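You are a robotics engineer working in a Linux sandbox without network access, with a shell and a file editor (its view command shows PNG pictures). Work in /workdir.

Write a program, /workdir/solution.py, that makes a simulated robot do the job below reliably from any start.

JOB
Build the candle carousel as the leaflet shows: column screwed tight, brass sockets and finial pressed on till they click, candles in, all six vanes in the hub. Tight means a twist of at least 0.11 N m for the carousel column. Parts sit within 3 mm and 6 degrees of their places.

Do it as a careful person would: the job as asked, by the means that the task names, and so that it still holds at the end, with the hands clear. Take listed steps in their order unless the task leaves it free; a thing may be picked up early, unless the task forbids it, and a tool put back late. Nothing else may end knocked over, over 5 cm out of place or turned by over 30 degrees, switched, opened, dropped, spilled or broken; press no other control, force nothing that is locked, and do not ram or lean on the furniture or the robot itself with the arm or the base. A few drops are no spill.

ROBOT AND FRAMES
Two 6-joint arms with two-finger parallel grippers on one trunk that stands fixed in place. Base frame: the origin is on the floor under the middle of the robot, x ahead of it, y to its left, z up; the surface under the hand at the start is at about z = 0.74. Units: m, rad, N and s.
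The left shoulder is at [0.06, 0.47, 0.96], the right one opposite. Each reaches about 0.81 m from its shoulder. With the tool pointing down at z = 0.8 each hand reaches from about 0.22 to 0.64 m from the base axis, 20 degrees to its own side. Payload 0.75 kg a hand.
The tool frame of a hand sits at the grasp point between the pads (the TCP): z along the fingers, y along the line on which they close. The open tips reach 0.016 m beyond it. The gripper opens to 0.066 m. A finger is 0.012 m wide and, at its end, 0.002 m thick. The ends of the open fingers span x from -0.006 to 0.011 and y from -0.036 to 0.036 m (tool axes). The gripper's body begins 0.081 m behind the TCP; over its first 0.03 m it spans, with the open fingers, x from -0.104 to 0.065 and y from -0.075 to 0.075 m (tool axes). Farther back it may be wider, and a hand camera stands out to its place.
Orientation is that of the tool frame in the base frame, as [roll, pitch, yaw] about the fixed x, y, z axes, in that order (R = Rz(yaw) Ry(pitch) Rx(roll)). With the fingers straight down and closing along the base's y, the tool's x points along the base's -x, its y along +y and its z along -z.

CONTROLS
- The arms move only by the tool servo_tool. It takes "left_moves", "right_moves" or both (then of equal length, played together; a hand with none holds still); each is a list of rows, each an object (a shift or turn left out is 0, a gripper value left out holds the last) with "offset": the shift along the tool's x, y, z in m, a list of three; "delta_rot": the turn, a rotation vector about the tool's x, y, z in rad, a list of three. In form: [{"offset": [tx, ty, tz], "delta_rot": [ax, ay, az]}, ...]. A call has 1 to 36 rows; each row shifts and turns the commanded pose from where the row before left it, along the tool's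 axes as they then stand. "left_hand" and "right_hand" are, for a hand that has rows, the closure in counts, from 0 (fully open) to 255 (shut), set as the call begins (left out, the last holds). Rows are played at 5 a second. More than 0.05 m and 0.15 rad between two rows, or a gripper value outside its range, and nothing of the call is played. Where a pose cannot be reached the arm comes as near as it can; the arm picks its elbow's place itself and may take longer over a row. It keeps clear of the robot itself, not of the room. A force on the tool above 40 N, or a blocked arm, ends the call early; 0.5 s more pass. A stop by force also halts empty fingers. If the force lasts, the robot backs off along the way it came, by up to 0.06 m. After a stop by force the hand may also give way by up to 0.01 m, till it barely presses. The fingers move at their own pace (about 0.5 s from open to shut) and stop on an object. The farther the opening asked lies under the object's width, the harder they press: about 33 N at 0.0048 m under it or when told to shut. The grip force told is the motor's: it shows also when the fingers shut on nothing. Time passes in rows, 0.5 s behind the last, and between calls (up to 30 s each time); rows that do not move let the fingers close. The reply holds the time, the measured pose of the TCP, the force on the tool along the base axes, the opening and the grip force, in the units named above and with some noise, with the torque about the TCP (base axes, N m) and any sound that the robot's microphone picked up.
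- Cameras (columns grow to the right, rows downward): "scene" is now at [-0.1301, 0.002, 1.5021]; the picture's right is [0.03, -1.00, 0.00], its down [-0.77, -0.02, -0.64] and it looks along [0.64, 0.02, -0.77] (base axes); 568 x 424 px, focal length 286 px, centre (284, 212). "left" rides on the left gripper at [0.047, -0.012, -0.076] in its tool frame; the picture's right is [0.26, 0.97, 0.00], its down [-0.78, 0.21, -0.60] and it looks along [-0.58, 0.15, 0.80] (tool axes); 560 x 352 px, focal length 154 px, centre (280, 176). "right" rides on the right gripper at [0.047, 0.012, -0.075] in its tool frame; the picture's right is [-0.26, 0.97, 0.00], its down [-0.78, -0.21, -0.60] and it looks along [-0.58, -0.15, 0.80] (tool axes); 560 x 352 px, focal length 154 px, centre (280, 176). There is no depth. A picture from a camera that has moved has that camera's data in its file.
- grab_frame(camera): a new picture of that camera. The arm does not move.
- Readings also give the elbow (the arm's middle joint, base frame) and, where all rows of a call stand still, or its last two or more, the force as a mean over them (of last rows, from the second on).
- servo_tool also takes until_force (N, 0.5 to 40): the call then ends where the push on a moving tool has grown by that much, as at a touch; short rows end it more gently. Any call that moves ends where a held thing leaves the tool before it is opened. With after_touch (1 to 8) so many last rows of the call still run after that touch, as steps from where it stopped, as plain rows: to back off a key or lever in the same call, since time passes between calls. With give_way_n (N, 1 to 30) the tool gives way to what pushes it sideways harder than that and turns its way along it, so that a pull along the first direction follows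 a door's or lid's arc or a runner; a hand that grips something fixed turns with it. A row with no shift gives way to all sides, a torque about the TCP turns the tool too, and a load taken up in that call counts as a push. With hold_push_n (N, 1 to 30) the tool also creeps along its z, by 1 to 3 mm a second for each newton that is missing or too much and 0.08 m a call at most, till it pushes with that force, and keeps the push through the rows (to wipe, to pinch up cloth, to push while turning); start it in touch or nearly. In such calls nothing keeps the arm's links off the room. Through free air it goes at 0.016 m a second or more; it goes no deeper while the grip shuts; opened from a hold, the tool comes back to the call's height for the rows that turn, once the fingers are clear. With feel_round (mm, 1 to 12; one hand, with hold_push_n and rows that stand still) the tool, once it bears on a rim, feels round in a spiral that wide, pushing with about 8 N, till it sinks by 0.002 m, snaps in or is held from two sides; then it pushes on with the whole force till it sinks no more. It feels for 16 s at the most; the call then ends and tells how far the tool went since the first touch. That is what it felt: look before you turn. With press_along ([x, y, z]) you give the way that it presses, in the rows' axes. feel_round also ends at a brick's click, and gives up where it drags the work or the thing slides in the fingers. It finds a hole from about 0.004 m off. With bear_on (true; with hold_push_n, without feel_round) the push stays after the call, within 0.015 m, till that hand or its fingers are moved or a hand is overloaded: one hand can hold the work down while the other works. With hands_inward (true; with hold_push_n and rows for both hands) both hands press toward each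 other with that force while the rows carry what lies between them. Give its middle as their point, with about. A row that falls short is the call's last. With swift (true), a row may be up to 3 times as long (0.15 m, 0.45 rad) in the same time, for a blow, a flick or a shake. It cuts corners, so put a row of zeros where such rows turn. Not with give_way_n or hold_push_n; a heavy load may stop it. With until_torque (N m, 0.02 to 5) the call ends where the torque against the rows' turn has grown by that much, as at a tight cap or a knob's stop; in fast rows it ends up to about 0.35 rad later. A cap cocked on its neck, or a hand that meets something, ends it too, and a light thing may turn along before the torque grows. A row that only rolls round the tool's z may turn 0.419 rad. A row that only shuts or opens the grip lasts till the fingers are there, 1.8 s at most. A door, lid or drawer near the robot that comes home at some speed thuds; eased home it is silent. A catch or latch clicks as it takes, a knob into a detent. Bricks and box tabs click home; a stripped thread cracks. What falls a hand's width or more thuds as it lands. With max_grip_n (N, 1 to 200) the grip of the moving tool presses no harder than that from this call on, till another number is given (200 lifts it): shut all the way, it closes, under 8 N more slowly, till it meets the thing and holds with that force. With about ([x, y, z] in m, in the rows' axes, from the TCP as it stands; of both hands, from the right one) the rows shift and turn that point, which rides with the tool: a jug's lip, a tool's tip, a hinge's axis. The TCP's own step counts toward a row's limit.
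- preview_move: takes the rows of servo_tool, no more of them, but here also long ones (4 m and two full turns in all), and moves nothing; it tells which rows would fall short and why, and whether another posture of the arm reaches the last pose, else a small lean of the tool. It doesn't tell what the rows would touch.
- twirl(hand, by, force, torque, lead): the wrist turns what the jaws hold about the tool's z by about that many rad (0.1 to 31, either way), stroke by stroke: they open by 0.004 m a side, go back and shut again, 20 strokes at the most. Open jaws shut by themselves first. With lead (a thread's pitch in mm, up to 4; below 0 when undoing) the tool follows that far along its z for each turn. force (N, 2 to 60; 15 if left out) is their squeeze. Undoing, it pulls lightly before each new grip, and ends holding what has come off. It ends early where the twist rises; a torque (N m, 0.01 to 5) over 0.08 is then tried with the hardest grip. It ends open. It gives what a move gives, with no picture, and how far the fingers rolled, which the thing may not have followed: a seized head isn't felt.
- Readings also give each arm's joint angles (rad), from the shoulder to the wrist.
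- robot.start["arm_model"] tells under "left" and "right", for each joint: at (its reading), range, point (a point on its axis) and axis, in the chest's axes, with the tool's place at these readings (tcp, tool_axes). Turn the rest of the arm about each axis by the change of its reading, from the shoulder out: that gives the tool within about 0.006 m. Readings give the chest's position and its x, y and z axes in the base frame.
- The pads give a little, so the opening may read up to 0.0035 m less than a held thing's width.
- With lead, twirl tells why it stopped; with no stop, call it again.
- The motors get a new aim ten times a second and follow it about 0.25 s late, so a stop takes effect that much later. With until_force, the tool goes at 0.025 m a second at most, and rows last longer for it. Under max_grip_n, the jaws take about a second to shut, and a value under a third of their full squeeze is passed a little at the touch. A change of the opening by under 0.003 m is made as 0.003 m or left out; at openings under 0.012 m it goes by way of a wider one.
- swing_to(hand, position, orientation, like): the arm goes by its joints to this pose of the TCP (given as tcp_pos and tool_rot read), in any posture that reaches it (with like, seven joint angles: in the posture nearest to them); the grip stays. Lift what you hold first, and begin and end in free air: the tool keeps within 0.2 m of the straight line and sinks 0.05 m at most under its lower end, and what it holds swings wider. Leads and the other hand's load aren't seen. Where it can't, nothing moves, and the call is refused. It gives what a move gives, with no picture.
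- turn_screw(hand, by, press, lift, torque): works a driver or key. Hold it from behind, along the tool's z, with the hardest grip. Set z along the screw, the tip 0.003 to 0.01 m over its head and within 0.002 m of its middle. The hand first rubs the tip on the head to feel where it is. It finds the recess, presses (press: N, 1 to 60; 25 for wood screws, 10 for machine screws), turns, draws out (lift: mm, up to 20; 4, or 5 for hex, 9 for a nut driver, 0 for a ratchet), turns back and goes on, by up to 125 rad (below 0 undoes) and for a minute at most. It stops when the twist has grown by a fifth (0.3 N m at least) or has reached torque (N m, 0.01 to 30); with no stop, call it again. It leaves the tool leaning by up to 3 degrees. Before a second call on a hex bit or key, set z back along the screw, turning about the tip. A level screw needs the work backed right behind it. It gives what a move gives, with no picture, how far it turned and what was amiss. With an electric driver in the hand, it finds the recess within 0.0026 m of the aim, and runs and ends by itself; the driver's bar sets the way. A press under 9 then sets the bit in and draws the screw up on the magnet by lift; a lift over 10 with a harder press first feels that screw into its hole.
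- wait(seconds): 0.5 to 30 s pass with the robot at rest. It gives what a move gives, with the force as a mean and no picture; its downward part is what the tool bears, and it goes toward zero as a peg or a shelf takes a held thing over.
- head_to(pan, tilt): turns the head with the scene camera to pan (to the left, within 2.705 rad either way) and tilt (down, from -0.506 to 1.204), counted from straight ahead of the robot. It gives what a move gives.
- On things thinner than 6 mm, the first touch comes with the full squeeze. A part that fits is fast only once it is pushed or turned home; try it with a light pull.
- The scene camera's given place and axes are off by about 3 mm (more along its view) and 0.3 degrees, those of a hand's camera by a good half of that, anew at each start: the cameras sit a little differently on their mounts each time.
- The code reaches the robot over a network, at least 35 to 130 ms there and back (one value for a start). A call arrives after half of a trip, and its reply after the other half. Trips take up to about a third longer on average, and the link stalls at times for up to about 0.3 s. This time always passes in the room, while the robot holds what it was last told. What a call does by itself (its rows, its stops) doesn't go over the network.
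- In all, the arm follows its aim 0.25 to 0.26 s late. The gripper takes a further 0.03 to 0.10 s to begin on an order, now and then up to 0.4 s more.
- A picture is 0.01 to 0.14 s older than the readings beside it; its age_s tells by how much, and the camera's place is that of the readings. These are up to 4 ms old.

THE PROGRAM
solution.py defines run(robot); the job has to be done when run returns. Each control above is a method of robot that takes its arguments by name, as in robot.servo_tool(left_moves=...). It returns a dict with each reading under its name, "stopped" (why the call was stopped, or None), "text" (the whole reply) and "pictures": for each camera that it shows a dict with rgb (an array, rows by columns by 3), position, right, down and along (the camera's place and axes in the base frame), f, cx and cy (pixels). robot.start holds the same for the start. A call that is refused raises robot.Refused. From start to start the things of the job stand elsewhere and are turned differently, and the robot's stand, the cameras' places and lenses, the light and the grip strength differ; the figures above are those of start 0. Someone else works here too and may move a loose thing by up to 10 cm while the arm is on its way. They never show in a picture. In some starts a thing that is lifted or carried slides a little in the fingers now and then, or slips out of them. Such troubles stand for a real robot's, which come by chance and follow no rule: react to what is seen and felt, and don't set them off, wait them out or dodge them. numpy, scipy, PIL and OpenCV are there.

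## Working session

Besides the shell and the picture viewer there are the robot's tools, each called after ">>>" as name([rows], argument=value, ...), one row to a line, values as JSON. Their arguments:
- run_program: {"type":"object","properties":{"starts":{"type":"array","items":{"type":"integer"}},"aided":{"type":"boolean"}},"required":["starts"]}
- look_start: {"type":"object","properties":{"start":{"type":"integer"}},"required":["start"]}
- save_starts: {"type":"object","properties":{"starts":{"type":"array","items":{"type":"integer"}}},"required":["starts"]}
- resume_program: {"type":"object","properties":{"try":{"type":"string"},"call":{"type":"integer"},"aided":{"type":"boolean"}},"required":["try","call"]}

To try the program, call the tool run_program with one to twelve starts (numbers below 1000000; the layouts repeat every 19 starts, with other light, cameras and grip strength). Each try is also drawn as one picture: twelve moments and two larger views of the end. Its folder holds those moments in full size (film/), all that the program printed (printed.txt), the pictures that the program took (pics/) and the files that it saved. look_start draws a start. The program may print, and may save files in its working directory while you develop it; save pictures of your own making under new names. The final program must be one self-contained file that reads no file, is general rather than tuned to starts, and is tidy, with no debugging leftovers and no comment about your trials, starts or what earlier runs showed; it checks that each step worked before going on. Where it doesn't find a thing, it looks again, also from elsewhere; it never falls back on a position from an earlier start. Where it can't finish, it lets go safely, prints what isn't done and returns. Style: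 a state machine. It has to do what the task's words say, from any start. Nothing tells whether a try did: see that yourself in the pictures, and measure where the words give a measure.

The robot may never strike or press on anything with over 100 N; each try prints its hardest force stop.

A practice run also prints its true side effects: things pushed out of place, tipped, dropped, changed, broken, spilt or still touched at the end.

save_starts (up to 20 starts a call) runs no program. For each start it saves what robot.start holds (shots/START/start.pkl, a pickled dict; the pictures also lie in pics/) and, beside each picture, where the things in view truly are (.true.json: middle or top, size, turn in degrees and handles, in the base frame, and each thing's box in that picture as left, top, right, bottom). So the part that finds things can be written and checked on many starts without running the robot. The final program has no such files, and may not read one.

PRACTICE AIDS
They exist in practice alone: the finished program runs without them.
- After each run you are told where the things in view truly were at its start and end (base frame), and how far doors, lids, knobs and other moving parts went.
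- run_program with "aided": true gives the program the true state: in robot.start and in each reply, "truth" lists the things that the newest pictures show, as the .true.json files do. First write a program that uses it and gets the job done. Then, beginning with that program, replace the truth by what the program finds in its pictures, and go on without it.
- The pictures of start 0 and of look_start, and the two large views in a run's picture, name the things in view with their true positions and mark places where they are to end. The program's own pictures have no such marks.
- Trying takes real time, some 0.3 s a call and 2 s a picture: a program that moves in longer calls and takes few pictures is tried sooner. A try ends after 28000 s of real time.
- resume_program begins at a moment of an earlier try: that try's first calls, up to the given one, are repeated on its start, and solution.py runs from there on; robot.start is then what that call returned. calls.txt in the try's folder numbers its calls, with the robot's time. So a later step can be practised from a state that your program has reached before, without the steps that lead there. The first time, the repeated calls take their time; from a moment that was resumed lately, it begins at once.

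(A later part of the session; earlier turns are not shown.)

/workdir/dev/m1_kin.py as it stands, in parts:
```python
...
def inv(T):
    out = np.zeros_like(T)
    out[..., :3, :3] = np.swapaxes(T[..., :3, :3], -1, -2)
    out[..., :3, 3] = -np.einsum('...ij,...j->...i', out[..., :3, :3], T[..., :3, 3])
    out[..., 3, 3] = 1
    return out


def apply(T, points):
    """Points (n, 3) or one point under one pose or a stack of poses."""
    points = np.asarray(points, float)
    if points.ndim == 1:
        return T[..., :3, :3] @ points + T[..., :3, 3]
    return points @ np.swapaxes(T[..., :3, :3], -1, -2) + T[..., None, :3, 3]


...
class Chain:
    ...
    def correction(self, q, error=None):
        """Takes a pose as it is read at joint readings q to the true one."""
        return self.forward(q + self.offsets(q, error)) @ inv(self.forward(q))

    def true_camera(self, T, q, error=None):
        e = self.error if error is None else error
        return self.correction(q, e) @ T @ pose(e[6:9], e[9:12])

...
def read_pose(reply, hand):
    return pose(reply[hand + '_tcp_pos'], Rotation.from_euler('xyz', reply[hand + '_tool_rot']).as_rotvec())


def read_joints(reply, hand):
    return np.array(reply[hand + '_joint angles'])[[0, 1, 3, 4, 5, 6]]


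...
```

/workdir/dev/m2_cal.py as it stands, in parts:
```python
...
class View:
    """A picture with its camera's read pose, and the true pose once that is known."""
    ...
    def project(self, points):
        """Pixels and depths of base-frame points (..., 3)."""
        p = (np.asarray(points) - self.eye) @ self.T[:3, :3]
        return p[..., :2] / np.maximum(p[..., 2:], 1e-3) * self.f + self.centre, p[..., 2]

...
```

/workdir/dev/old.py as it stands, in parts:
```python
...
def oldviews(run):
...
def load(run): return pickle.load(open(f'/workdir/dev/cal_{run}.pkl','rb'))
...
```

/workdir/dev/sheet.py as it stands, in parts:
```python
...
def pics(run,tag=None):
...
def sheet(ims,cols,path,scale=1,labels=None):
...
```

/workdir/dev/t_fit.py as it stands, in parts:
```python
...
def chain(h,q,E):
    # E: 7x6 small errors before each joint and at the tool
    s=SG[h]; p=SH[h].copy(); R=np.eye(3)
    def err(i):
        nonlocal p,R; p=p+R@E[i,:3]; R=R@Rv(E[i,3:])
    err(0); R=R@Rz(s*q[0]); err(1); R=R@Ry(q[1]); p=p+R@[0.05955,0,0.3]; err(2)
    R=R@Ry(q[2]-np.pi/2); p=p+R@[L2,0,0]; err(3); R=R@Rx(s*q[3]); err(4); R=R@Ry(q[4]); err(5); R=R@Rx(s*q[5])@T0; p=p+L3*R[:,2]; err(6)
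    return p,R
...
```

```bash
cd /workdir/dev; cat m3_shape.py old.py base.py e5.py t_dim1.py
```

```text
# ------------------------------------------------------------------ shapes

def ring(radius, z, count=32, centre=(0.0, 0.0), phase=0.0):
    a = phase + 2 * np.pi * np.arange(count) / count
    return np.c_[centre[0] + radius * np.cos(a), centre[1] + radius * np.sin(a), np.full(count, float(z))]


def lathe(*profile, **options):
    """Corners of a convex turned piece, from (radius, z) pairs."""
    return np.vstack([ring(r, z, **options) for r, z in profile])


def box(xs, ys, zs):
    return np.array(list(itertools.product(xs, ys, zs)), float)


def planes_of(corners):
    equations = ConvexHull(corners).equations
    return equations[np.unique(equations.round(5) + 0.0, axis=0, return_index=True)[1]]


def ray_spans(planes, eye, rays):
    """Where the rays eye + t * ray enter and leave a convex piece."""
    room = -(planes[:, :3] @ eye + planes[:, 3])
    rate = rays @ planes[:, :3].T
    t = room / np.where(abs(rate) < 1e-12, 1e-12, rate)
    return np.where(rate < -1e-12, t, -np.inf).max(-1), np.where(rate >= -1e-12, t, np.inf).min(-1)


class Shape:
    """Convex pieces (in mm) and the rims of holes in their faces, sampled along their edges."""

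    def __init__(self, pieces, rims=(), spacing=1.5):
        self.pieces = [np.asarray(p) / 1000 for p in pieces]
        self.planes = [planes_of(p) for p in self.pieces]
        self.corners = np.vstack(self.pieces)
        self.middle = (self.corners.min(0) + self.corners.max(0)) / 2
        self.radius = norm(self.corners - self.middle).max()
        edges = []
        for k, piece in enumerate(self.pieces):
            hull = ConvexHull(piece)
            for i, j in zip(*np.nonzero(hull.neighbors > np.arange(len(hull.neighbors))[:, None])):
                n1, n2 = hull.equations[i, :3], hull.equations[hull.neighbors[i, j], :3]
                if n1 @ n2 < 0.99995:
                    edges.append((*piece[np.delete(hull.simplices[i], j)], n1, n2, k))
        for loop, normal in rims:
            loop = np.asarray(loop) / 1000
            edges += [(a, b, normal, normal, -1) for a, b in zip(loop, np.roll(loop, -1, 0))]
        rows, due = [], 0.5
        for a, b, n1, n2, k in edges:
            due += norm(b - a) * 1000 / spacing
            count, due = int(due), due % 1
            rows += [(*(a + (b - a) * (i + 0.5) / count), *unit(b - a), *n1, *n2, k) for i in range(count)]
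        rows = np.array(rows)
        self.points, self.tangents, self.n1, self.n2 = np.split(rows[:, :12], 4, axis=1)
        self.owner = rows[:, 12].astype(int)
        self.crease = (np.sum(self.n1 * self.n2, 1) < 0.8) | (self.owner < 0)

    def outline(self, eye):
        """Edge samples seen from the eye (shape's frame): indices, outward ways, outer or not."""
        sight = eye - self.points
        front1, front2 = np.sum(self.n1 * sight, 1) > 0, np.sum(self.n2 * sight, 1) > 0
        index = np.flatnonzero((front1 != front2) | (self.crease & front1))
        outer = (front1 != front2)[index]
        out = unit(np.cross(self.tangents[index], sight[index]))
        out *= np.where(np.sum(out * (self.n1 + self.n2)[index], 1) < 0, -1, 1)[:, None]
        rays = self.points[index] + 1e-4 * out - eye
        slack = 4e-4 / norm(rays)
        seen = np.ones(len(index), bool)
        for k, planes in enumerate(self.planes):
            enter, leave = ray_spans(planes, eye, rays)
            hit = (enter < leave) & (leave > 0) & (self.owner[index] != k)
            seen &= ~(hit & (enter < 1 - slack))
            outer &= ~hit
        return index[seen], out[seen], outer[seen]

    def hides(self, T, eye, points):
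        """Which base-frame points this shape at T hides from the eye."""
        back = inv(T)
        eye = apply(back, eye)
        rays = apply(back, points) - eye
        along = np.clip((rays @ (self.middle - eye)) / np.sum(rays * rays, -1), 0, 1)
        near = np.flatnonzero(norm(eye + rays * along[:, None] - self.middle) < self.radius)
        hidden = np.zeros(len(rays), bool)
        for planes in self.planes if len(near) else ():
            enter, leave = ray_spans(planes, eye, rays[near])
            hidden[near] |= (enter < leave) & (leave > 0) & (enter < 1 - 6e-4 / norm(rays[near]))
        return hidden

    def depth_outside(self, points):
        """About how far points (shape's frame) lie outside it; below zero inside."""
        return np.min([(points @ p[:, :3].T + p[:, 3]).max(-1) for p in self.planes], 0)


# ------------------------------------------------------------ edge fitting

COLOUR_AXES = np.array([[0.3, 0.4, 0.3], [1.3, -1.3, 0.0], [0.6, 0.6, -1.2]], np.float32)


def smoothed(view, blur):
    if blur not in view.cache:
        view.cache[blur] = cv2.GaussianBlur(view.rgb.astype(np.float32) @ COLOUR_AXES.T, (0, 0), blur)
    return view.cache[blur]


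def seen_edges(shape, T, view, others=(), most=160):
    """The shape's visible edge samples: places, pixels, pixel normals, weights and outer flags."""
    index, out, outer = shape.outline(apply(inv(T), view.eye))
    keep = np.unique(np.linspace(0, len(index) - 1, min(most, len(index))).astype(int))
    index, out, outer = index[keep], out[keep], outer[keep]
    X = apply(T, shape.points[index])
    pixel, depth = view.project(X)
    along = view.project(X + 1e-4 * shape.tangents[index] @ T[:3, :3].T)[0] - pixel
    normal = unit(along[:, ::-1] * [1, -1])
    outward = view.project(X + 1e-4 * out @ T[:3, :3].T)[0] - pixel
    normal *= np.where(np.sum(normal * outward, 1) < 0, -1, 1)[:, None]
    good = view.sees(pixel, depth)
    for other, where in others:
        good &= ~other.hides(where, view.eye, X)
    weight = np.minimum(1, norm(along) * depth / (1e-4 * view.f)) * np.where(outer | (shape.owner[index] < 0), 1, 0.4)
    return X[good], pixel[good], normal[good], weight[good], outer[good]


def edge_strength(before, after):
    """Colour step between two samples, for the brightness there."""
    return norm(after - before) / (25 + 0.25 * (before[..., 0] + after[..., 0]))


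def nearest_edges(view, pixel, normal, reach):
    """For each sample, the offset along its normal to the likeliest edge, and that edge's worth."""
    steps = np.arange(-np.ceil(2 * reach) - 3, np.ceil(2 * reach) + 3.5) / 2
    side = normal[:, None, ::-1] * [0.7, -0.7]
    line = pixel[:, None] + steps[:, None] * normal[:, None]
    image = smoothed(view, 0.6)
    profile = (sample(image, line + side) + sample(image, line - side)) / 2
    slope = norm(profile[:, 3:] - profile[:, :-3])
    strength = edge_strength(profile[:, :-3], profile[:, 3:])[:, 1:-1]
    left, middle, right = slope[:, :-2], slope[:, 1:-1], slope[:, 2:]
    offset = steps[2:-3] + 0.25 + 0.25 * (left - right) / np.minimum(left - 2 * middle + right, -1e-6)
    worth = np.where((middle >= left) & (middle > right), strength ** 2 / (strength ** 2 + 0.22 ** 2), 0)
    best = np.arange(len(pixel)), (worth * np.exp(-(offset / reach) ** 2)).argmax(1)
    return np.clip(offset[best], -reach, reach), worth[best]


class Fit:
    """A pose with how well the pictures bear it out (0 to 1) and how much of it was seen."""

    def __init__(self, T, score, seen, information):
        self.T, self.score, self.seen, self.information = T, score, seen, information


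def refine(shape, T, views, others=(), reach=(4, 3, 2, 1.5, 1.2), spread=(0.01, 0.2), stiffness=None):
    """Pull the shape's edges onto the pictures' edges. Poses move about the shape's middle;
    `stiffness` (6 x 6, base frame) or `spread` (m, rad) holds them to the first guess."""
    first = T
    if stiffness is None:
        stiffness = np.diag(np.repeat(spread, 3) ** -2.0)
    for step, width in enumerate(tuple(reach) + (reach[-1],)):
        centre = apply(T, shape.middle)
        H, b, hit, total = np.zeros((6, 6)), np.zeros(6), 0.0, 1e-6
        for view in views:
            X, pixel, normal, weight, _ = seen_edges(shape, T, view, others)
            if len(X) < 4:
                continue
            offset, worth = nearest_edges(view, pixel, normal, width)
            depth = (X - view.eye) @ view.T[:3, 2]
            slope = (pixel - view.centre) / view.f
            push = (np.c_[normal, -np.sum(normal * slope, 1)] * (view.f / depth)[:, None]) @ view.T[:3, :3].T
            J = np.c_[push, np.cross(X - centre, push)]
            dense = min(1.0, np.ptp(pixel, axis=0).sum() * 2.0 / len(X))
            w = dense * weight * worth / (1 + (offset / (0.45 * width)) ** 2) / (0.8 * width) ** 2
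            H += (J.T * w) @ J
            b += J.T @ (w * offset)
            hit += dense * np.sum(weight * worth * np.exp(-(offset / 0.9) ** 2))
            total += dense * weight.sum()
        if step == len(reach):
            return Fit(T, hit / total, total, H)
        away = np.r_[centre - apply(first, shape.middle), rotvec(T @ inv(first))]
        move = np.linalg.solve(H + stiffness, b - stiffness @ away)
        T = shift(move[:3]) @ turned(T, move[3:], centre)

import sys,pickle,time
exec(open('/workdir/dev/m1_kin.py').read()); exec(open('/workdir/dev/m2_cal.py').read())
from sheet import pics, sheet
np.set_printoptions(suppress=True, precision=4, linewidth=170)
def oldviews(run):
    start=pickle.load(open(f"/workdir/shots/{int(run.split('start')[1])%19}/start.pkl",'rb'))
    V=[]
    for p in pics(run):
        v=View(p['cam'],p,None if p['cam']=='scene' else read_joints(p['r'],p['cam'])); v.tag=p['tag']; V.append(v)
    for c in HANDS:
        L=[v for v in V if v.camera==c]
        if not L: continue
        med=np.percentile([v.rgb.max(2) for v in L],40,axis=0)
        m=cv2.morphologyEx((med>75).astype(np.uint8),cv2.MORPH_OPEN,np.ones((21,21)))>0
        for v in L: v.usable=m
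    for v in V:
        if v.camera=='scene': v.usable=v.rgb.max(2)>60
    return start,V
def load(run): return pickle.load(open(f'/workdir/dev/cal_{run}.pkl','rb'))
def zoom(v,p,half,size=300,up=EZ):
    """virtual camera looking at p; returns image and projection function"""
    z=unit(np.array(p)-v.eye); x=unit(np.cross(z,up) if abs(z@up)<0.98 else np.cross(z,EX)); y=np.cross(z,x); R=np.array([x,y,z]).T
    f=size/2/(half/norm(np.array(p)-v.eye))
    g=np.stack(np.meshgrid(np.arange(size),np.arange(size)),-1)-(size-1)/2
    d=np.concatenate([g/f,np.ones((size,size,1))],-1)@R.T
    uv,dep=v.project(v.eye+d)
    im=cv2.remap(v.rgb,uv.astype(np.float32),None,cv2.INTER_CUBIC)
    def pr(P):
        q=(np.asarray(P)-v.eye)@R; return q[...,:2]/q[...,2:]*f+(size-1)/2
    return im,pr
exec(open('/workdir/dev/m3_shape.py').read())
def overlay(items,v,p=None,half=None,size=300,others=()):
    s,T=items[0]
    im,pr=zoom(v,apply(T,s.middle) if p is None else p,half or s.radius*1.25,size); im=np.ascontiguousarray(im)
    for s,T in items:
        X,_,_,w,o=seen_edges(s,T,v,others,most=400)
        for q,oo in zip(pr(X),o): cv2.circle(im,tuple(np.rint(q*16).astype(int).tolist()),10,(0,80,255) if oo else (0,255,0),-1,cv2.LINE_AA,4)
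    return im
def tune(make,par,insts,free=None,rounds=6,reach=1.5,dz=None):
    """insts: list of [T,views]; joint GN on dims through numeric differences of the offsets"""
    par=dict(par); free=free or list(par)
    for it in range(rounds):
        s=make(**par)
        for I in insts: I[0]=refine(s,I[0],I[1],reach=(3,2,1.5) if it==0 else (1.5,1.2)).T
        def score(s):
            tot=0;n=0
            for T,V in insts:
                for v in V:
                    X,px,nn,w,o=seen_edges(s,T,v,most=2000)
                    if len(X)<4: continue
                    off,wo=nearest_edges(v,px,nn,reach); tot+=np.sum(w*wo*np.exp(-(off/0.8)**2)); n+=w.sum()
            return tot/n
        h=0.4 if it<2 else 0.2
        for k in free:
            f=[score(make(**{**par,k:par[k]+d*h})) for d in (-2,-1,0,1,2)]; c=np.polyfit([-2,-1,0,1,2],f,2)
            par[k]+=h*(np.clip(-c[1]/2/c[0],-2,2) if c[0]<0 else np.argmax(f)-2)
        print(round(max(f),3),{k:round(float(x),2) for k,x in par.items()},flush=True)
    return par
def near(V,p,d=0.17,cam=None): return [v for v in V if v.camera!='scene' and norm(v.eye-p)<d and v.sees(*v.project(np.array(p)))]
def ypr(c,yaw,tilt,s=None):
    T=turn(2,np.radians(yaw))@turn(1,np.radians(tilt)); return shift(c)@T@(shift(-s.middle) if s else np.eye(4))
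import numpy as np, time, os, pickle, json, cv2
from scipy.spatial.transform import Rotation as Rot
np.set_printoptions(suppress=True, precision=4, linewidth=160)
def R_of(rpy): return Rot.from_euler('xyz', rpy).as_matrix()
def Rz(a): c,s=np.cos(a),np.sin(a); return np.array([[c,-s,0],[s,c,0],[0,0,1.]])
def Ry(a): c,s=np.cos(a),np.sin(a); return np.array([[c,0,s],[0,1.,0],[-s,0,c]])
def Rx(a): c,s=np.cos(a),np.sin(a); return np.array([[1.,0,0],[0,c,-s],[0,s,c]])
def rv(R): return Rot.from_matrix(R).as_rotvec()
def Rv(v): return Rot.from_rotvec(v).as_matrix()
DOWN=np.diag([-1.,1,-1])
def tool(az=0.0,tilt=0.0,roll=0.0): return Rz(az)@Ry(-tilt)@DOWN@Rz(roll)
SH={'left':np.array([0.06,0.47,0.96]),'right':np.array([0.06,-0.47,0.96])}
SG={'left':-1,'right':1}
L1=np.hypot(0.3,0.05955);A1=np.arctan2(0.05955,0.3);L2=0.3;L3=0.2
T0=Ry(np.pi/2)
def fk(h,q):
    s=SG[h]; R=Rz(s*q[0])@Ry(q[1]); e=SH[h]+R@[0.05955,0,0.3]
    R=R@Ry(q[2]-np.pi/2); w=e+R@[L2,0,0]
    R=R@Rx(s*q[3])@Ry(q[4])@Rx(s*q[5])@T0
    return w+L3*R[:,2],R
def ik(h,p,R,near=None):
    s=SG[h]; d=p-L3*R[:,2]-SH[h]; az=np.arctan2(d[1],d[0]); r=np.hypot(d[0],d[1]); D=np.linalg.norm(d)
    c=(D*D-L1*L1-L2*L2)/(2*L1*L2)
    if abs(c)>1: return None
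    b=np.arccos(c); a=np.arctan2(r,d[2])-np.arctan2(L2*np.sin(b),L1+L2*np.cos(b))
    q1=a-A1;q2=b+A1
    M=(Rz(az)@Ry(q1+q2-np.pi/2)).T@R@T0.T
    q4=np.arccos(np.clip(M[0,0],-1,1)); out=[]
    for g in (1,-1):
        if q4<1e-4: q3=0 if near is None else s*near[3]
        else: q3=np.arctan2(g*M[1,0],-g*M[2,0])
        N=(Rx(q3)@Ry(g*q4)).T@M; q5=np.arctan2(N[2,1],N[1,1])
        out.append(np.array([s*az,q1,q2,s*q3,g*q4,s*q5]))
    if near is None: near=np.zeros(6)
    return min(out,key=lambda q:abs(q[3]-near[3]))
def q_of(r,h): return np.array(r[h+'_joint angles'])[[0,1,3,4,5,6]]
def pose_of(r,h): return np.array(r[h+'_tcp_pos']),R_of(r[h+'_tool_rot'])
def az_to(h,p): return np.arctan2(p[1]-SH[h][1],p[0]-SH[h][0])
def rows_to(p0,R0,p1,R1,step=0.03,astep=0.12):
    v=rv(R0.T@R1)
    n=int(max(1,np.ceil(np.linalg.norm(p1-p0)/step),np.ceil(np.linalg.norm(v)/astep)))
    rows=[];R=R0.copy()
    for i in range(n):
        rows.append({'offset':(R.T@(p1-p0)/n).tolist(),'delta_rot':(v/n).tolist()})
        R=R@Rv(v/n)
    return rows
class Dev:
    def __init__(s,robot):
        s.robot=robot; s.r=robot.start; s.log=[]
        s.cmd={h:pose_of(s.r,h) for h in SH}
    def note(s,r,tag=''):
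        s.r=r; s.log.append((tag,{k:v for k,v in r.items()},{h:(a.copy(),b.copy()) for h,(a,b) in s.cmd.items()})); return r
    def go(s,h,p,R=None,step=0.03,astep=0.12,quiet=False,still=0,**k):
        p=np.array(p,float)
        if R is None: R=s.cmd[h][1]
        q=ik(h,p,R)
        if q is None or q[2]<0.3: print('UNREACHABLE',h,p); return s.r
        rows=rows_to(*s.cmd[h],p,R,step,astep)+[{'offset':[0,0,0]}]*still
        s.cmd[h]=(p,R)
        while rows:
            r=s.robot.servo_tool(**{h+'_moves':rows[:36]},**k); rows=rows[36:]
        s.note(r,'go')
        P,M=pose_of(r,h)
        extra=[l for l in r['text'].split('\n') if not l.startswith(('left','right','chest','head','t:'))]
        if not quiet or extra: print('GO',h,p,'err',np.round((P-p)*1000,1),np.round(np.degrees(rv(M@R.T)),2),'F',r[h+'_ft_force'],'w',r[h+'_gripper_width'],extra)
        return r
    def pic(s,c,tag=''):
        r=s.robot.grab_frame(camera=c); s.note(r,'pic '+tag); return r['pictures'][c]
    def save(s): pickle.dump(s.log,open('log.pkl','wb'))
MOUNT={'left':(np.array([0.04618,-0.01185,-0.076]),Rv([-0.54346,-0.4185,1.26424])),'right':(np.array([0.04726,0.01306,-0.07522]),Rv([-0.4481,-0.5821,1.75923]))}
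def run(robot):
    d=Dev(robot)
    def jgo(h,p,R,**k):
        q0=ik(h,*d.cmd[h]); q1=ik(h,np.array(p),R)
        if q1 is None or q1[2]<0.33 or q1[4]<0.12 or abs(q1[5])>2.9 or abs(q1[3])>2.5: print('skip',h,p,q1); return False
        n=int(np.ceil(max(abs(q1-q0).max()/0.1,np.linalg.norm(np.array(p)-d.cmd[h][0])/0.025,1))); rows=[]; a=d.cmd[h]
        for i in range(1,n+1):
            qi=q0+(q1-q0)*i/n; b=(d.cmd[h][0]+(np.array(p)-d.cmd[h][0])*i/n,fk(h,qi)[1]); rows+=rows_to(*a,*b,0.045,0.14); a=b
        rows+=[{'offset':[0,0,0]}]*2
        while rows: r=robot.servo_tool(**{h+'_moves':rows[:36]},**k); rows=rows[36:]
        d.cmd[h]=(np.array(p,float),R); d.note(r,'go')
        e=np.linalg.norm(pose_of(r,h)[0]-p)
        if e>0.03 or r['stopped']: print('short',h,p,e,r['stopped']); d.cmd[h]=pose_of(r,h)
        return True
    jgo('right',[0.33,-0.25,1.0],tool(0.9,0.3))
    jgo('right',[0.36,-0.1,0.98],tool(1.3,0.75))
    P=[0.38,0.10,0.93]
    for i,roll in enumerate(np.radians([-150,-120,-90,-60,-30,0,30,60,90,120,150])):
        jgo('left',P,tool(-0.86,0)@Rz(roll)); d.pic('right','grip'); d.pic('scene','grip')
    jgo('left',P,tool(-0.86,0)@Rz(np.radians(-40)))
    for c in (0,60,120,180,220,255):
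        r=jgo('left',P,d.cmd['left'][1],left_hand=c); d.note(robot.wait(seconds=1)); d.pic('right','gripc'); d.pic('left','self'); print(c,d.log[-3][1]['left_gripper_width'])
    jgo('left',[0.25,0.45,1.05],tool())
    jgo('right',[0.45,-0.1,0.92],tool(0.8,0.3))
    for p,a,t in (([0.62,-0.11,0.82],0.6,0.6),([0.62,-0.11,0.82],0.2,0.7),([0.62,-0.13,0.82],0.9,0.7),([0.58,-0.1,0.82],0.6,0.4),([0.55,-0.02,0.83],0.8,0.7),([0.53,-0.03,0.81],0.8,0.7),([0.53,-0.03,0.81],0.4,0.7),([0.5,-0.2,0.9],0.4,0.3),([0.5,-0.39,0.88],0.2,0.2),([0.49,-0.39,0.8],0,0),([0.49,-0.39,0.8],0,0.5),([0.48,-0.39,0.8],0.3,0.6),([0.48,-0.40,0.8],-0.4,0.5)):
        if jgo('right',p,tool(a,t)): d.pic('right','more')
    d.save()
from old import *
rig,V=load('007_start12'); rig2,V2=load('004_start15')
def socket(rs,hs,hf,hf2,rf,rc,h,ri,rh):
    return Shape([lathe((rs,0),(rs,hs)),lathe((rf,hf),(rf,hf2)),lathe((rc,hf2),(rc,h))],[(ring(ri,h),EZ),(ring(rh,0,16),-EZ)],spacing=1.0)
par=dict(rs=8.5,hs=8,hf=8.5,hf2=10.5,rf=15,rc=10,h=25,ri=7,rh=3.5); s=socket(**par)
def best(s,c,views,tilts,yaws=range(0,360,20)):
    F=[refine(s,ypr(c,y,t,s),views[::2],reach=(6,4,3,2,1.5)) for t in tilts for y in (yaws if t else [0])]; f=max(F,key=lambda f:f.score); print('score',f.score,apply(f.T,s.middle),f.T[:3,2]); return f.T
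I=[]
for VV,c,t in ((V,[0.308,-0.178,0.753],109),(V,[0.373,-0.125,0.763],0),(V,[0.463,-0.15,0.763],0),(V2,[0.445,-0.011,0.763],0)):
    vs=near(VV,c,0.16); I.append([best(s,c,vs,[t]),vs])
par=tune(socket,par,I,rounds=4); s=socket(**par)
for T,vs in I: print(T[:3,3],T[:3,2],apply(T,s.middle))
ims=[overlay([(s,I[0][0])],v,size=240) for v in I[0][1][-8:]]+[overlay([(s,I[1][0])],v,size=240) for v in I[1][1][-8:]]
def finial(r,h1,r2,h2,r3,h3,h,rh): return Shape([lathe((r,0),(r,h1),(r2,h2),(r3,h3),(0.4,h))],[(ring(rh,0,16),-EZ)],spacing=1.0)
par=dict(r=7.5,h1=14,r2=6.5,h2=19,r3=3.5,h3=24,h=28,rh=2.8); s=finial(**par); c=[0.385,-0.165,0.758]; vs=near(V,c,0.16)
I=[[best(s,c,vs,[90]),vs]]; par=tune(finial,par,I,rounds=5,free=['r','h1','r2','r3','h','rh']); s=finial(**par); print(I[0][0])
ims+=[overlay([(s,I[0][0])],v,size=240) for v in vs[-8:]]
sheet(ims,8,'../v/b.png')
```

```bash
cd /workdir/dev; cat sheet.py mkcal.py; python -c "
from sheet import *
P=pics('008_start12')
print([(i,p['cam'],p['tag']) for i,p in enumerate(P)])
sheet([p['rgb'] for p in P if p['tag'].endswith('grip') and p['cam']=='right'],3,'../v/a.png')
"
```

```text
import sys,pickle,cv2,numpy as np
def pics(run,tag=None):
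    log=pickle.load(open(f'/workdir/runs/{run}/log.pkl','rb'))
    out=[]
    last=None
    for t,r,c in log:
        if 'left_tcp_pos' in r: last=r
        if t.startswith('pic') and (tag is None or t[4:]==tag):
            for k,p in r['pictures'].items():
                p=dict(p); p['r']={k:v for k,v in (last or {}).items() if k!='pictures'}; p['cmd']=c; p['cam']=k; p['tag']=t[4:]; out.append(p)
    return out
def sheet(ims,cols,path,scale=1,labels=None):
    ims=[cv2.resize(np.ascontiguousarray(i),None,fx=scale,fy=scale,interpolation=cv2.INTER_CUBIC) for i in ims]
    H=max(i.shape[0] for i in ims);W=max(i.shape[1] for i in ims)
    rows=(len(ims)+cols-1)//cols; S=np.zeros((rows*H,cols*W,3),np.uint8)
    for k,i in enumerate(ims):
        y,x=k//cols*H,k%cols*W; S[y:y+i.shape[0],x:x+i.shape[1]]=i
        cv2.putText(S,str(k if labels is None else labels[k]),(x+3,y+16),0,0.55,(0,255,255),2)
    cv2.imwrite(path,S[...,::-1])
from old import *
for run in sys.argv[1:]:
    start,V=oldviews(run)
    if '004' in run: sub=[v for v in V if v.tag!='leaf'][::1]
    else: sub=[v for i,v in enumerate(V) if i==0 or v.tag=='cal' or (v.tag in('vaneA','vaneB','rack','sock','fin') and i%3==0)]
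    rig=Rig(start); X,n=rig.calibrate(sub); print(run,len(sub),n,rig.residual); print(rig.errors())
    for v in V: v.T=rig.true_camera(v)
    pickle.dump((rig,V),open(f'cal_{run}.pkl','wb'))
    print([(t,sum(v.tag==t for v in V)) for t in dict.fromkeys(v.tag for v in V)])
[(0, 'right', 'grip'), (1, 'scene', 'grip'), (2, 'right', 'grip'), (3, 'scene', 'grip'), (4, 'right', 'grip'), (5, 'scene', 'grip'), (6, 'right', 'grip'), (7, 'scene', 'grip'), (8, 'right', 'grip'), (9, 'scene', 'grip'), (10, 'right', 'grip'), (11, 'scene', 'grip'), (12, 'right', 'grip'), (13, 'scene', 'grip'), (14, 'right', 'grip'), (15, 'scene', 'grip'), (16, 'right', 'grip'), (17, 'scene', 'grip'), (18, 'right', 'grip'), (19, 'scene', 'grip'), (20, 'right', 'grip'), (21, 'scene', 'grip'), (22, 'right', 'gripc'), (23, 'left', 'self'), (24, 'right', 'gripc'), (25, 'left', 'self'), (26, 'right', 'gripc'), (27, 'left', 'self'), (28, 'right', 'gripc'), (29, 'left', 'self'), (30, 'right', 'gripc'), (31, 'left', 'self'), (32, 'right', 'gripc'), (33, 'left', 'self'), (34, 'right', 'more'), (35, 'right', 'more'), (36, 'right', 'more'), (37, 'right', 'more'), (38, 'right', 'more'), (39, 'right', 'more'), (40, 'right', 'more'), (41, 'right', 'more'), (42, 'right', 'more'), (43, 'right', 'more'), (44, 'right', 'more'), (45, 'right', 'more')]
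```

View /workdir/start0/pics/000_scene.png

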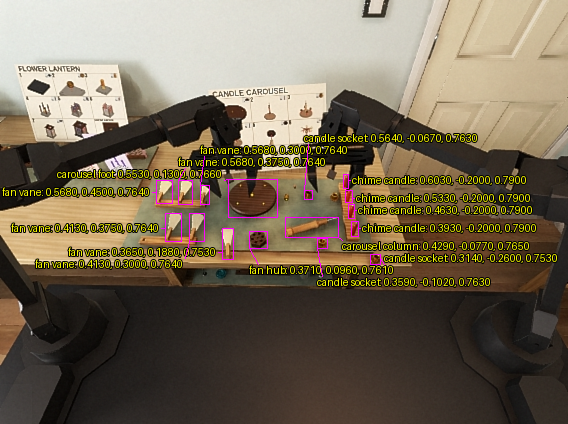

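View /workdir/v/a.png

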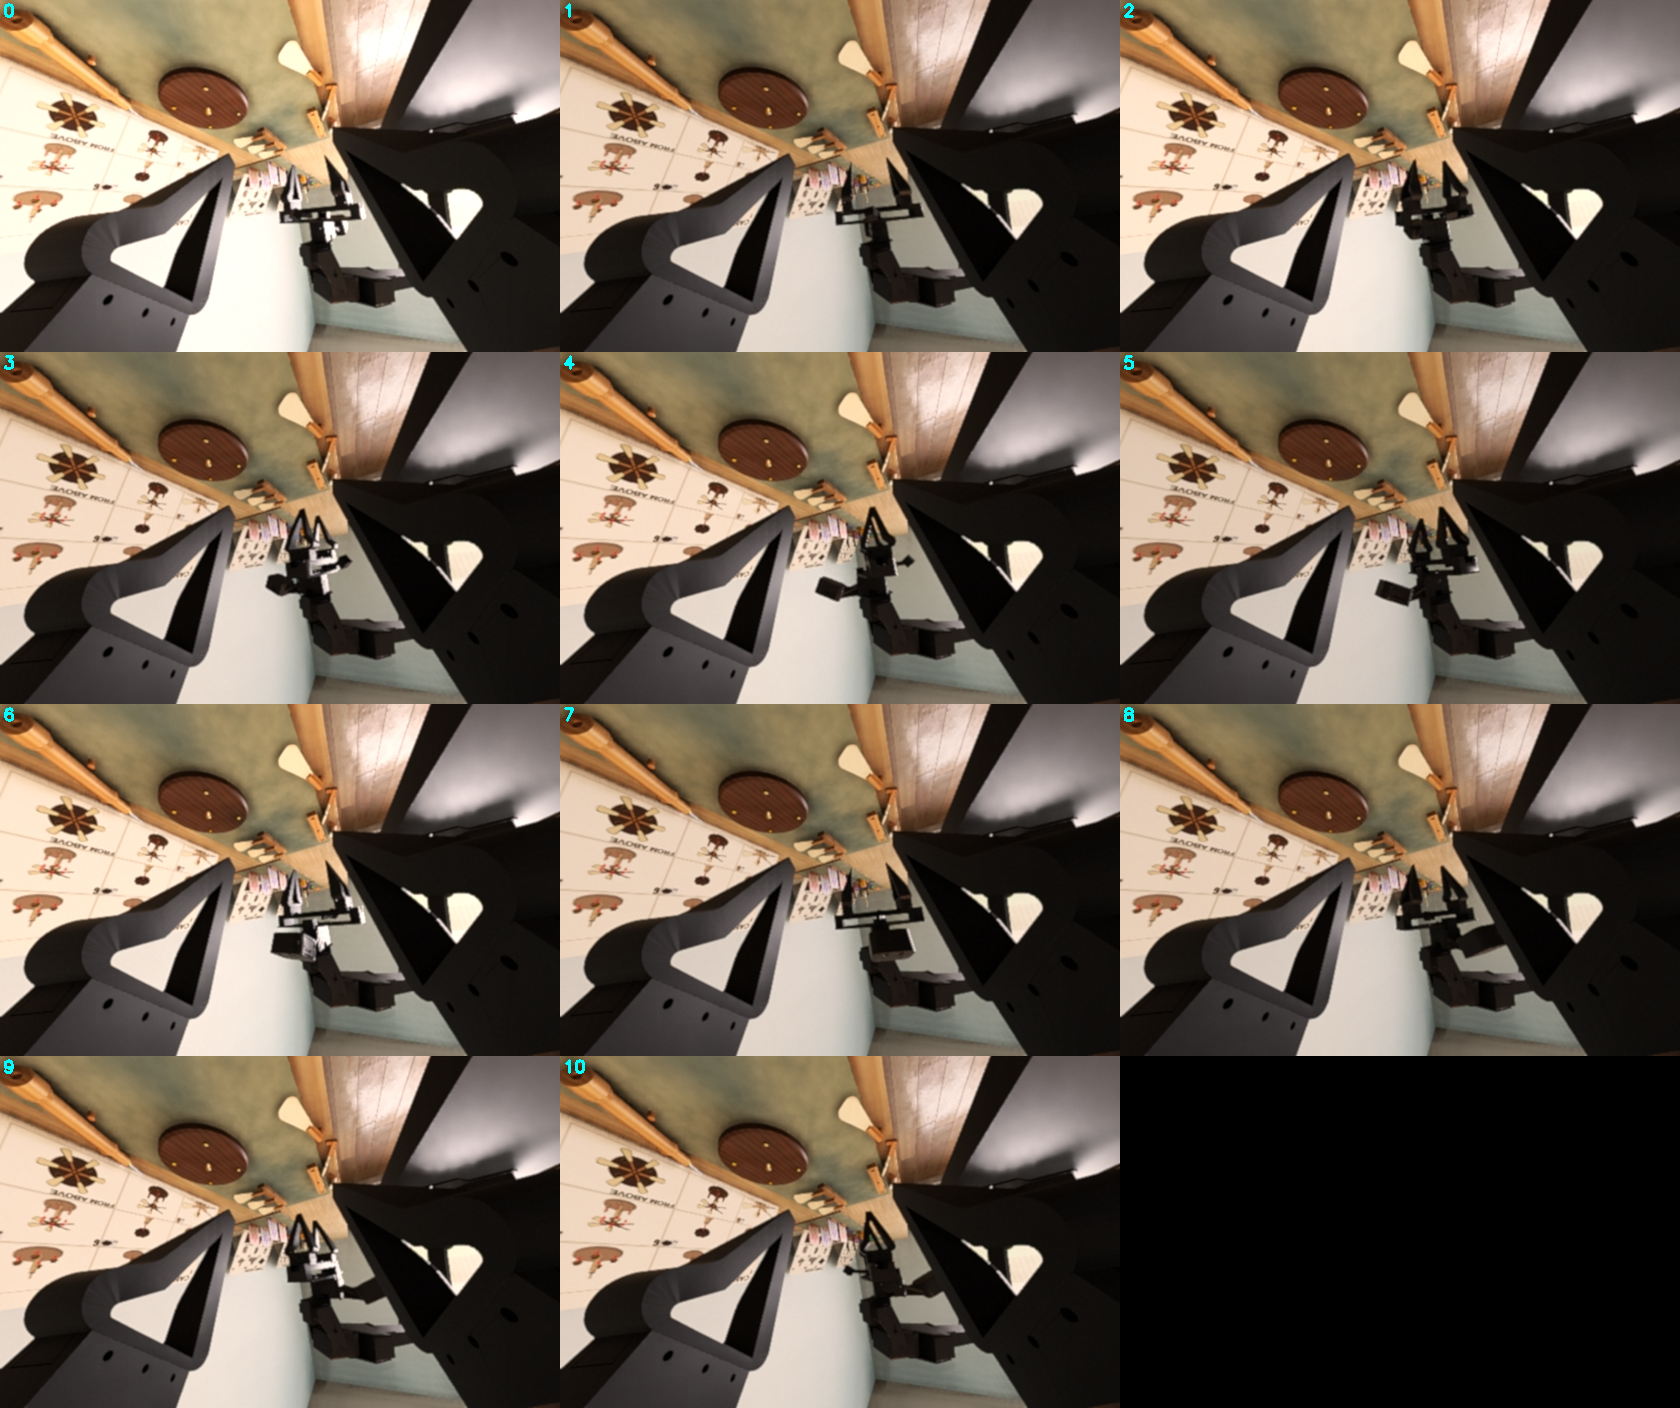

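```bash
cd /workdir/dev; cat > t_grip.py <<'E'
from old import *
rig,_=load('007_start12')
P=pics('008_start12'); V=[]
for p in P:
    v=View(p['cam'],p,None if p['cam']=='scene' else read_joints(p['r'],p['cam'])); v.tag=p['tag']; v.r=p['r']; v.T=rig.true_camera(v); V.append(v)
_,VV=oldviews('008_start12')
for a,b in zip(V,VV): a.usable=b.usable
pickle.dump((rig,V),open('cal_008_start12.pkl','wb'))
def toolT(v,h='left'):
    q=read_joints(v.r,h); return rig.chain[h].correction(q)@read_pose(v.r,h)
def plane(v,axis,off=0,s=2500):
    T=toolT(v); a=np.arange(-0.13,0.13,1/s); z=np.arange(-0.24,0.03,1/s)
    A,Z=np.meshgrid(a,z); X=np.zeros(A.shape+(3,)); X[...,axis]=A; X[...,1-axis]=off; X[...,2]=Z
    uv,_=v.project(apply(T,X.reshape(-1,3))); im=cv2.remap(v.rgb,uv.reshape(A.shape+(2,)).astype(np.float32),None,cv2.INTER_CUBIC)
    im=(255*(im/255.)**0.6).astype(np.uint8)
    for g in np.arange(-0.12,0.13,0.02):
        x=int((g+0.13)*s); cv2.line(im,(x,0),(x,im.shape[0]),(0,200,0) if abs(g)>1e-6 else (255,0,0),1); cv2.putText(im,str(round(g*1000)),(x+1,40),0,0.4,(255,0,0))
    for g in np.arange(-0.24,0.03,0.02):
        y=int((g+0.24)*s); cv2.line(im,(0,y),(im.shape[1],y),(0,200,0) if abs(g)>1e-6 else (255,0,0),1); cv2.putText(im,str(round(g*1000)),(1,y),0,0.4,(255,0,0))
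    return im
for i,v in enumerate(V[:34]):
    if v.camera=='right': print(i,apply(inv(toolT(v)),v.eye))
sheet([plane(V[8],0),plane(V[20],0),plane(V[2],1),plane(V[14],1)],2,'../v/a.png')
E
python t_grip.py
```

```text
0 [ 0.2706  0.1151 -0.074 ]
2 [ 0.2918 -0.0342 -0.0751]
4 [ 0.2369 -0.1738 -0.0749]
6 [ 0.1172 -0.2694 -0.075 ]
8 [-0.0324 -0.2919 -0.075 ]
10 [-0.1748 -0.236  -0.075 ]
12 [-0.2694 -0.1172 -0.0746]
14 [-0.2918  0.0343 -0.0746]
16 [-0.2363  0.1747 -0.0744]
18 [-0.117   0.2694 -0.0748]
20 [ 0.0332  0.2919 -0.0751]
22 [ 0.0158 -0.293  -0.0757]
24 [ 0.0155 -0.2931 -0.0762]
26 [ 0.0158 -0.2931 -0.0754]
28 [ 0.0152 -0.2931 -0.0762]
30 [ 0.0154 -0.293  -0.0757]
32 [ 0.0153 -0.2931 -0.0759]
```

View /workdir/v/a.png

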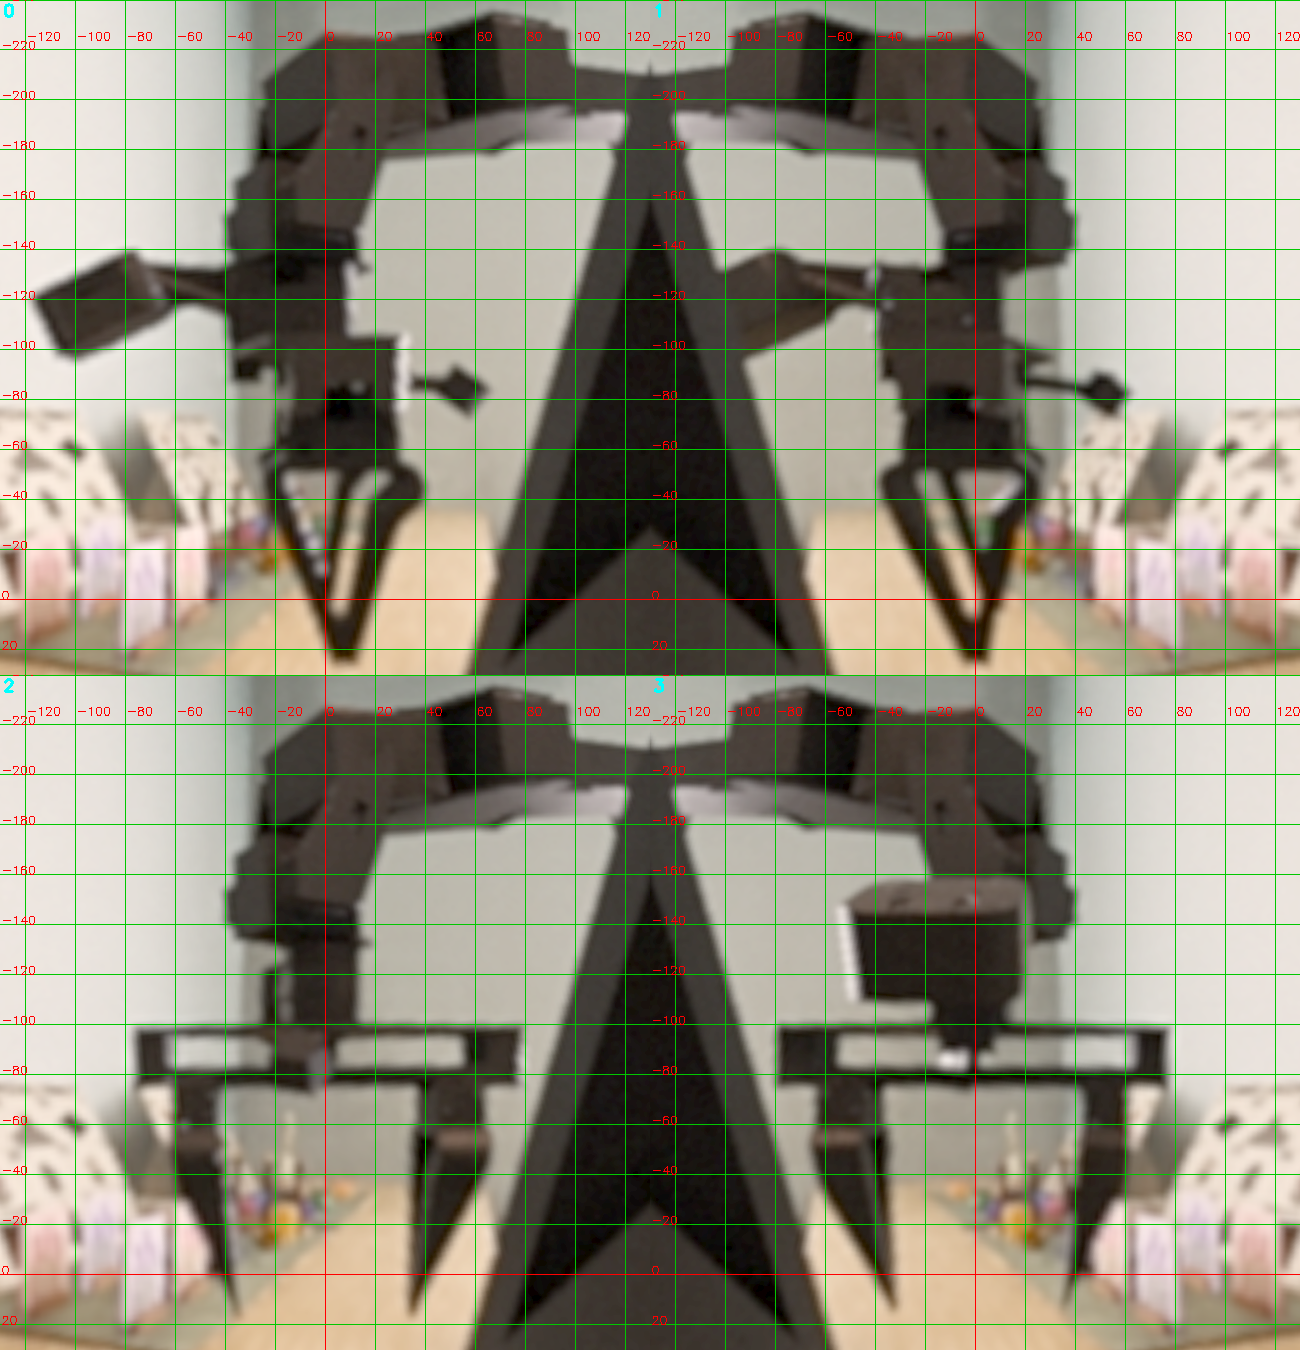

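```bash
cd /workdir/dev; python -c "
from old import *
rig,V=load('008_start12')
sheet([V[i].rgb for i in (23,27,29,33)],2,'../v/a.png',1.5)
sheet([v.rgb for v in V[34:]],3,'../v/b.png',1)
"
```

```text
(no output)
```

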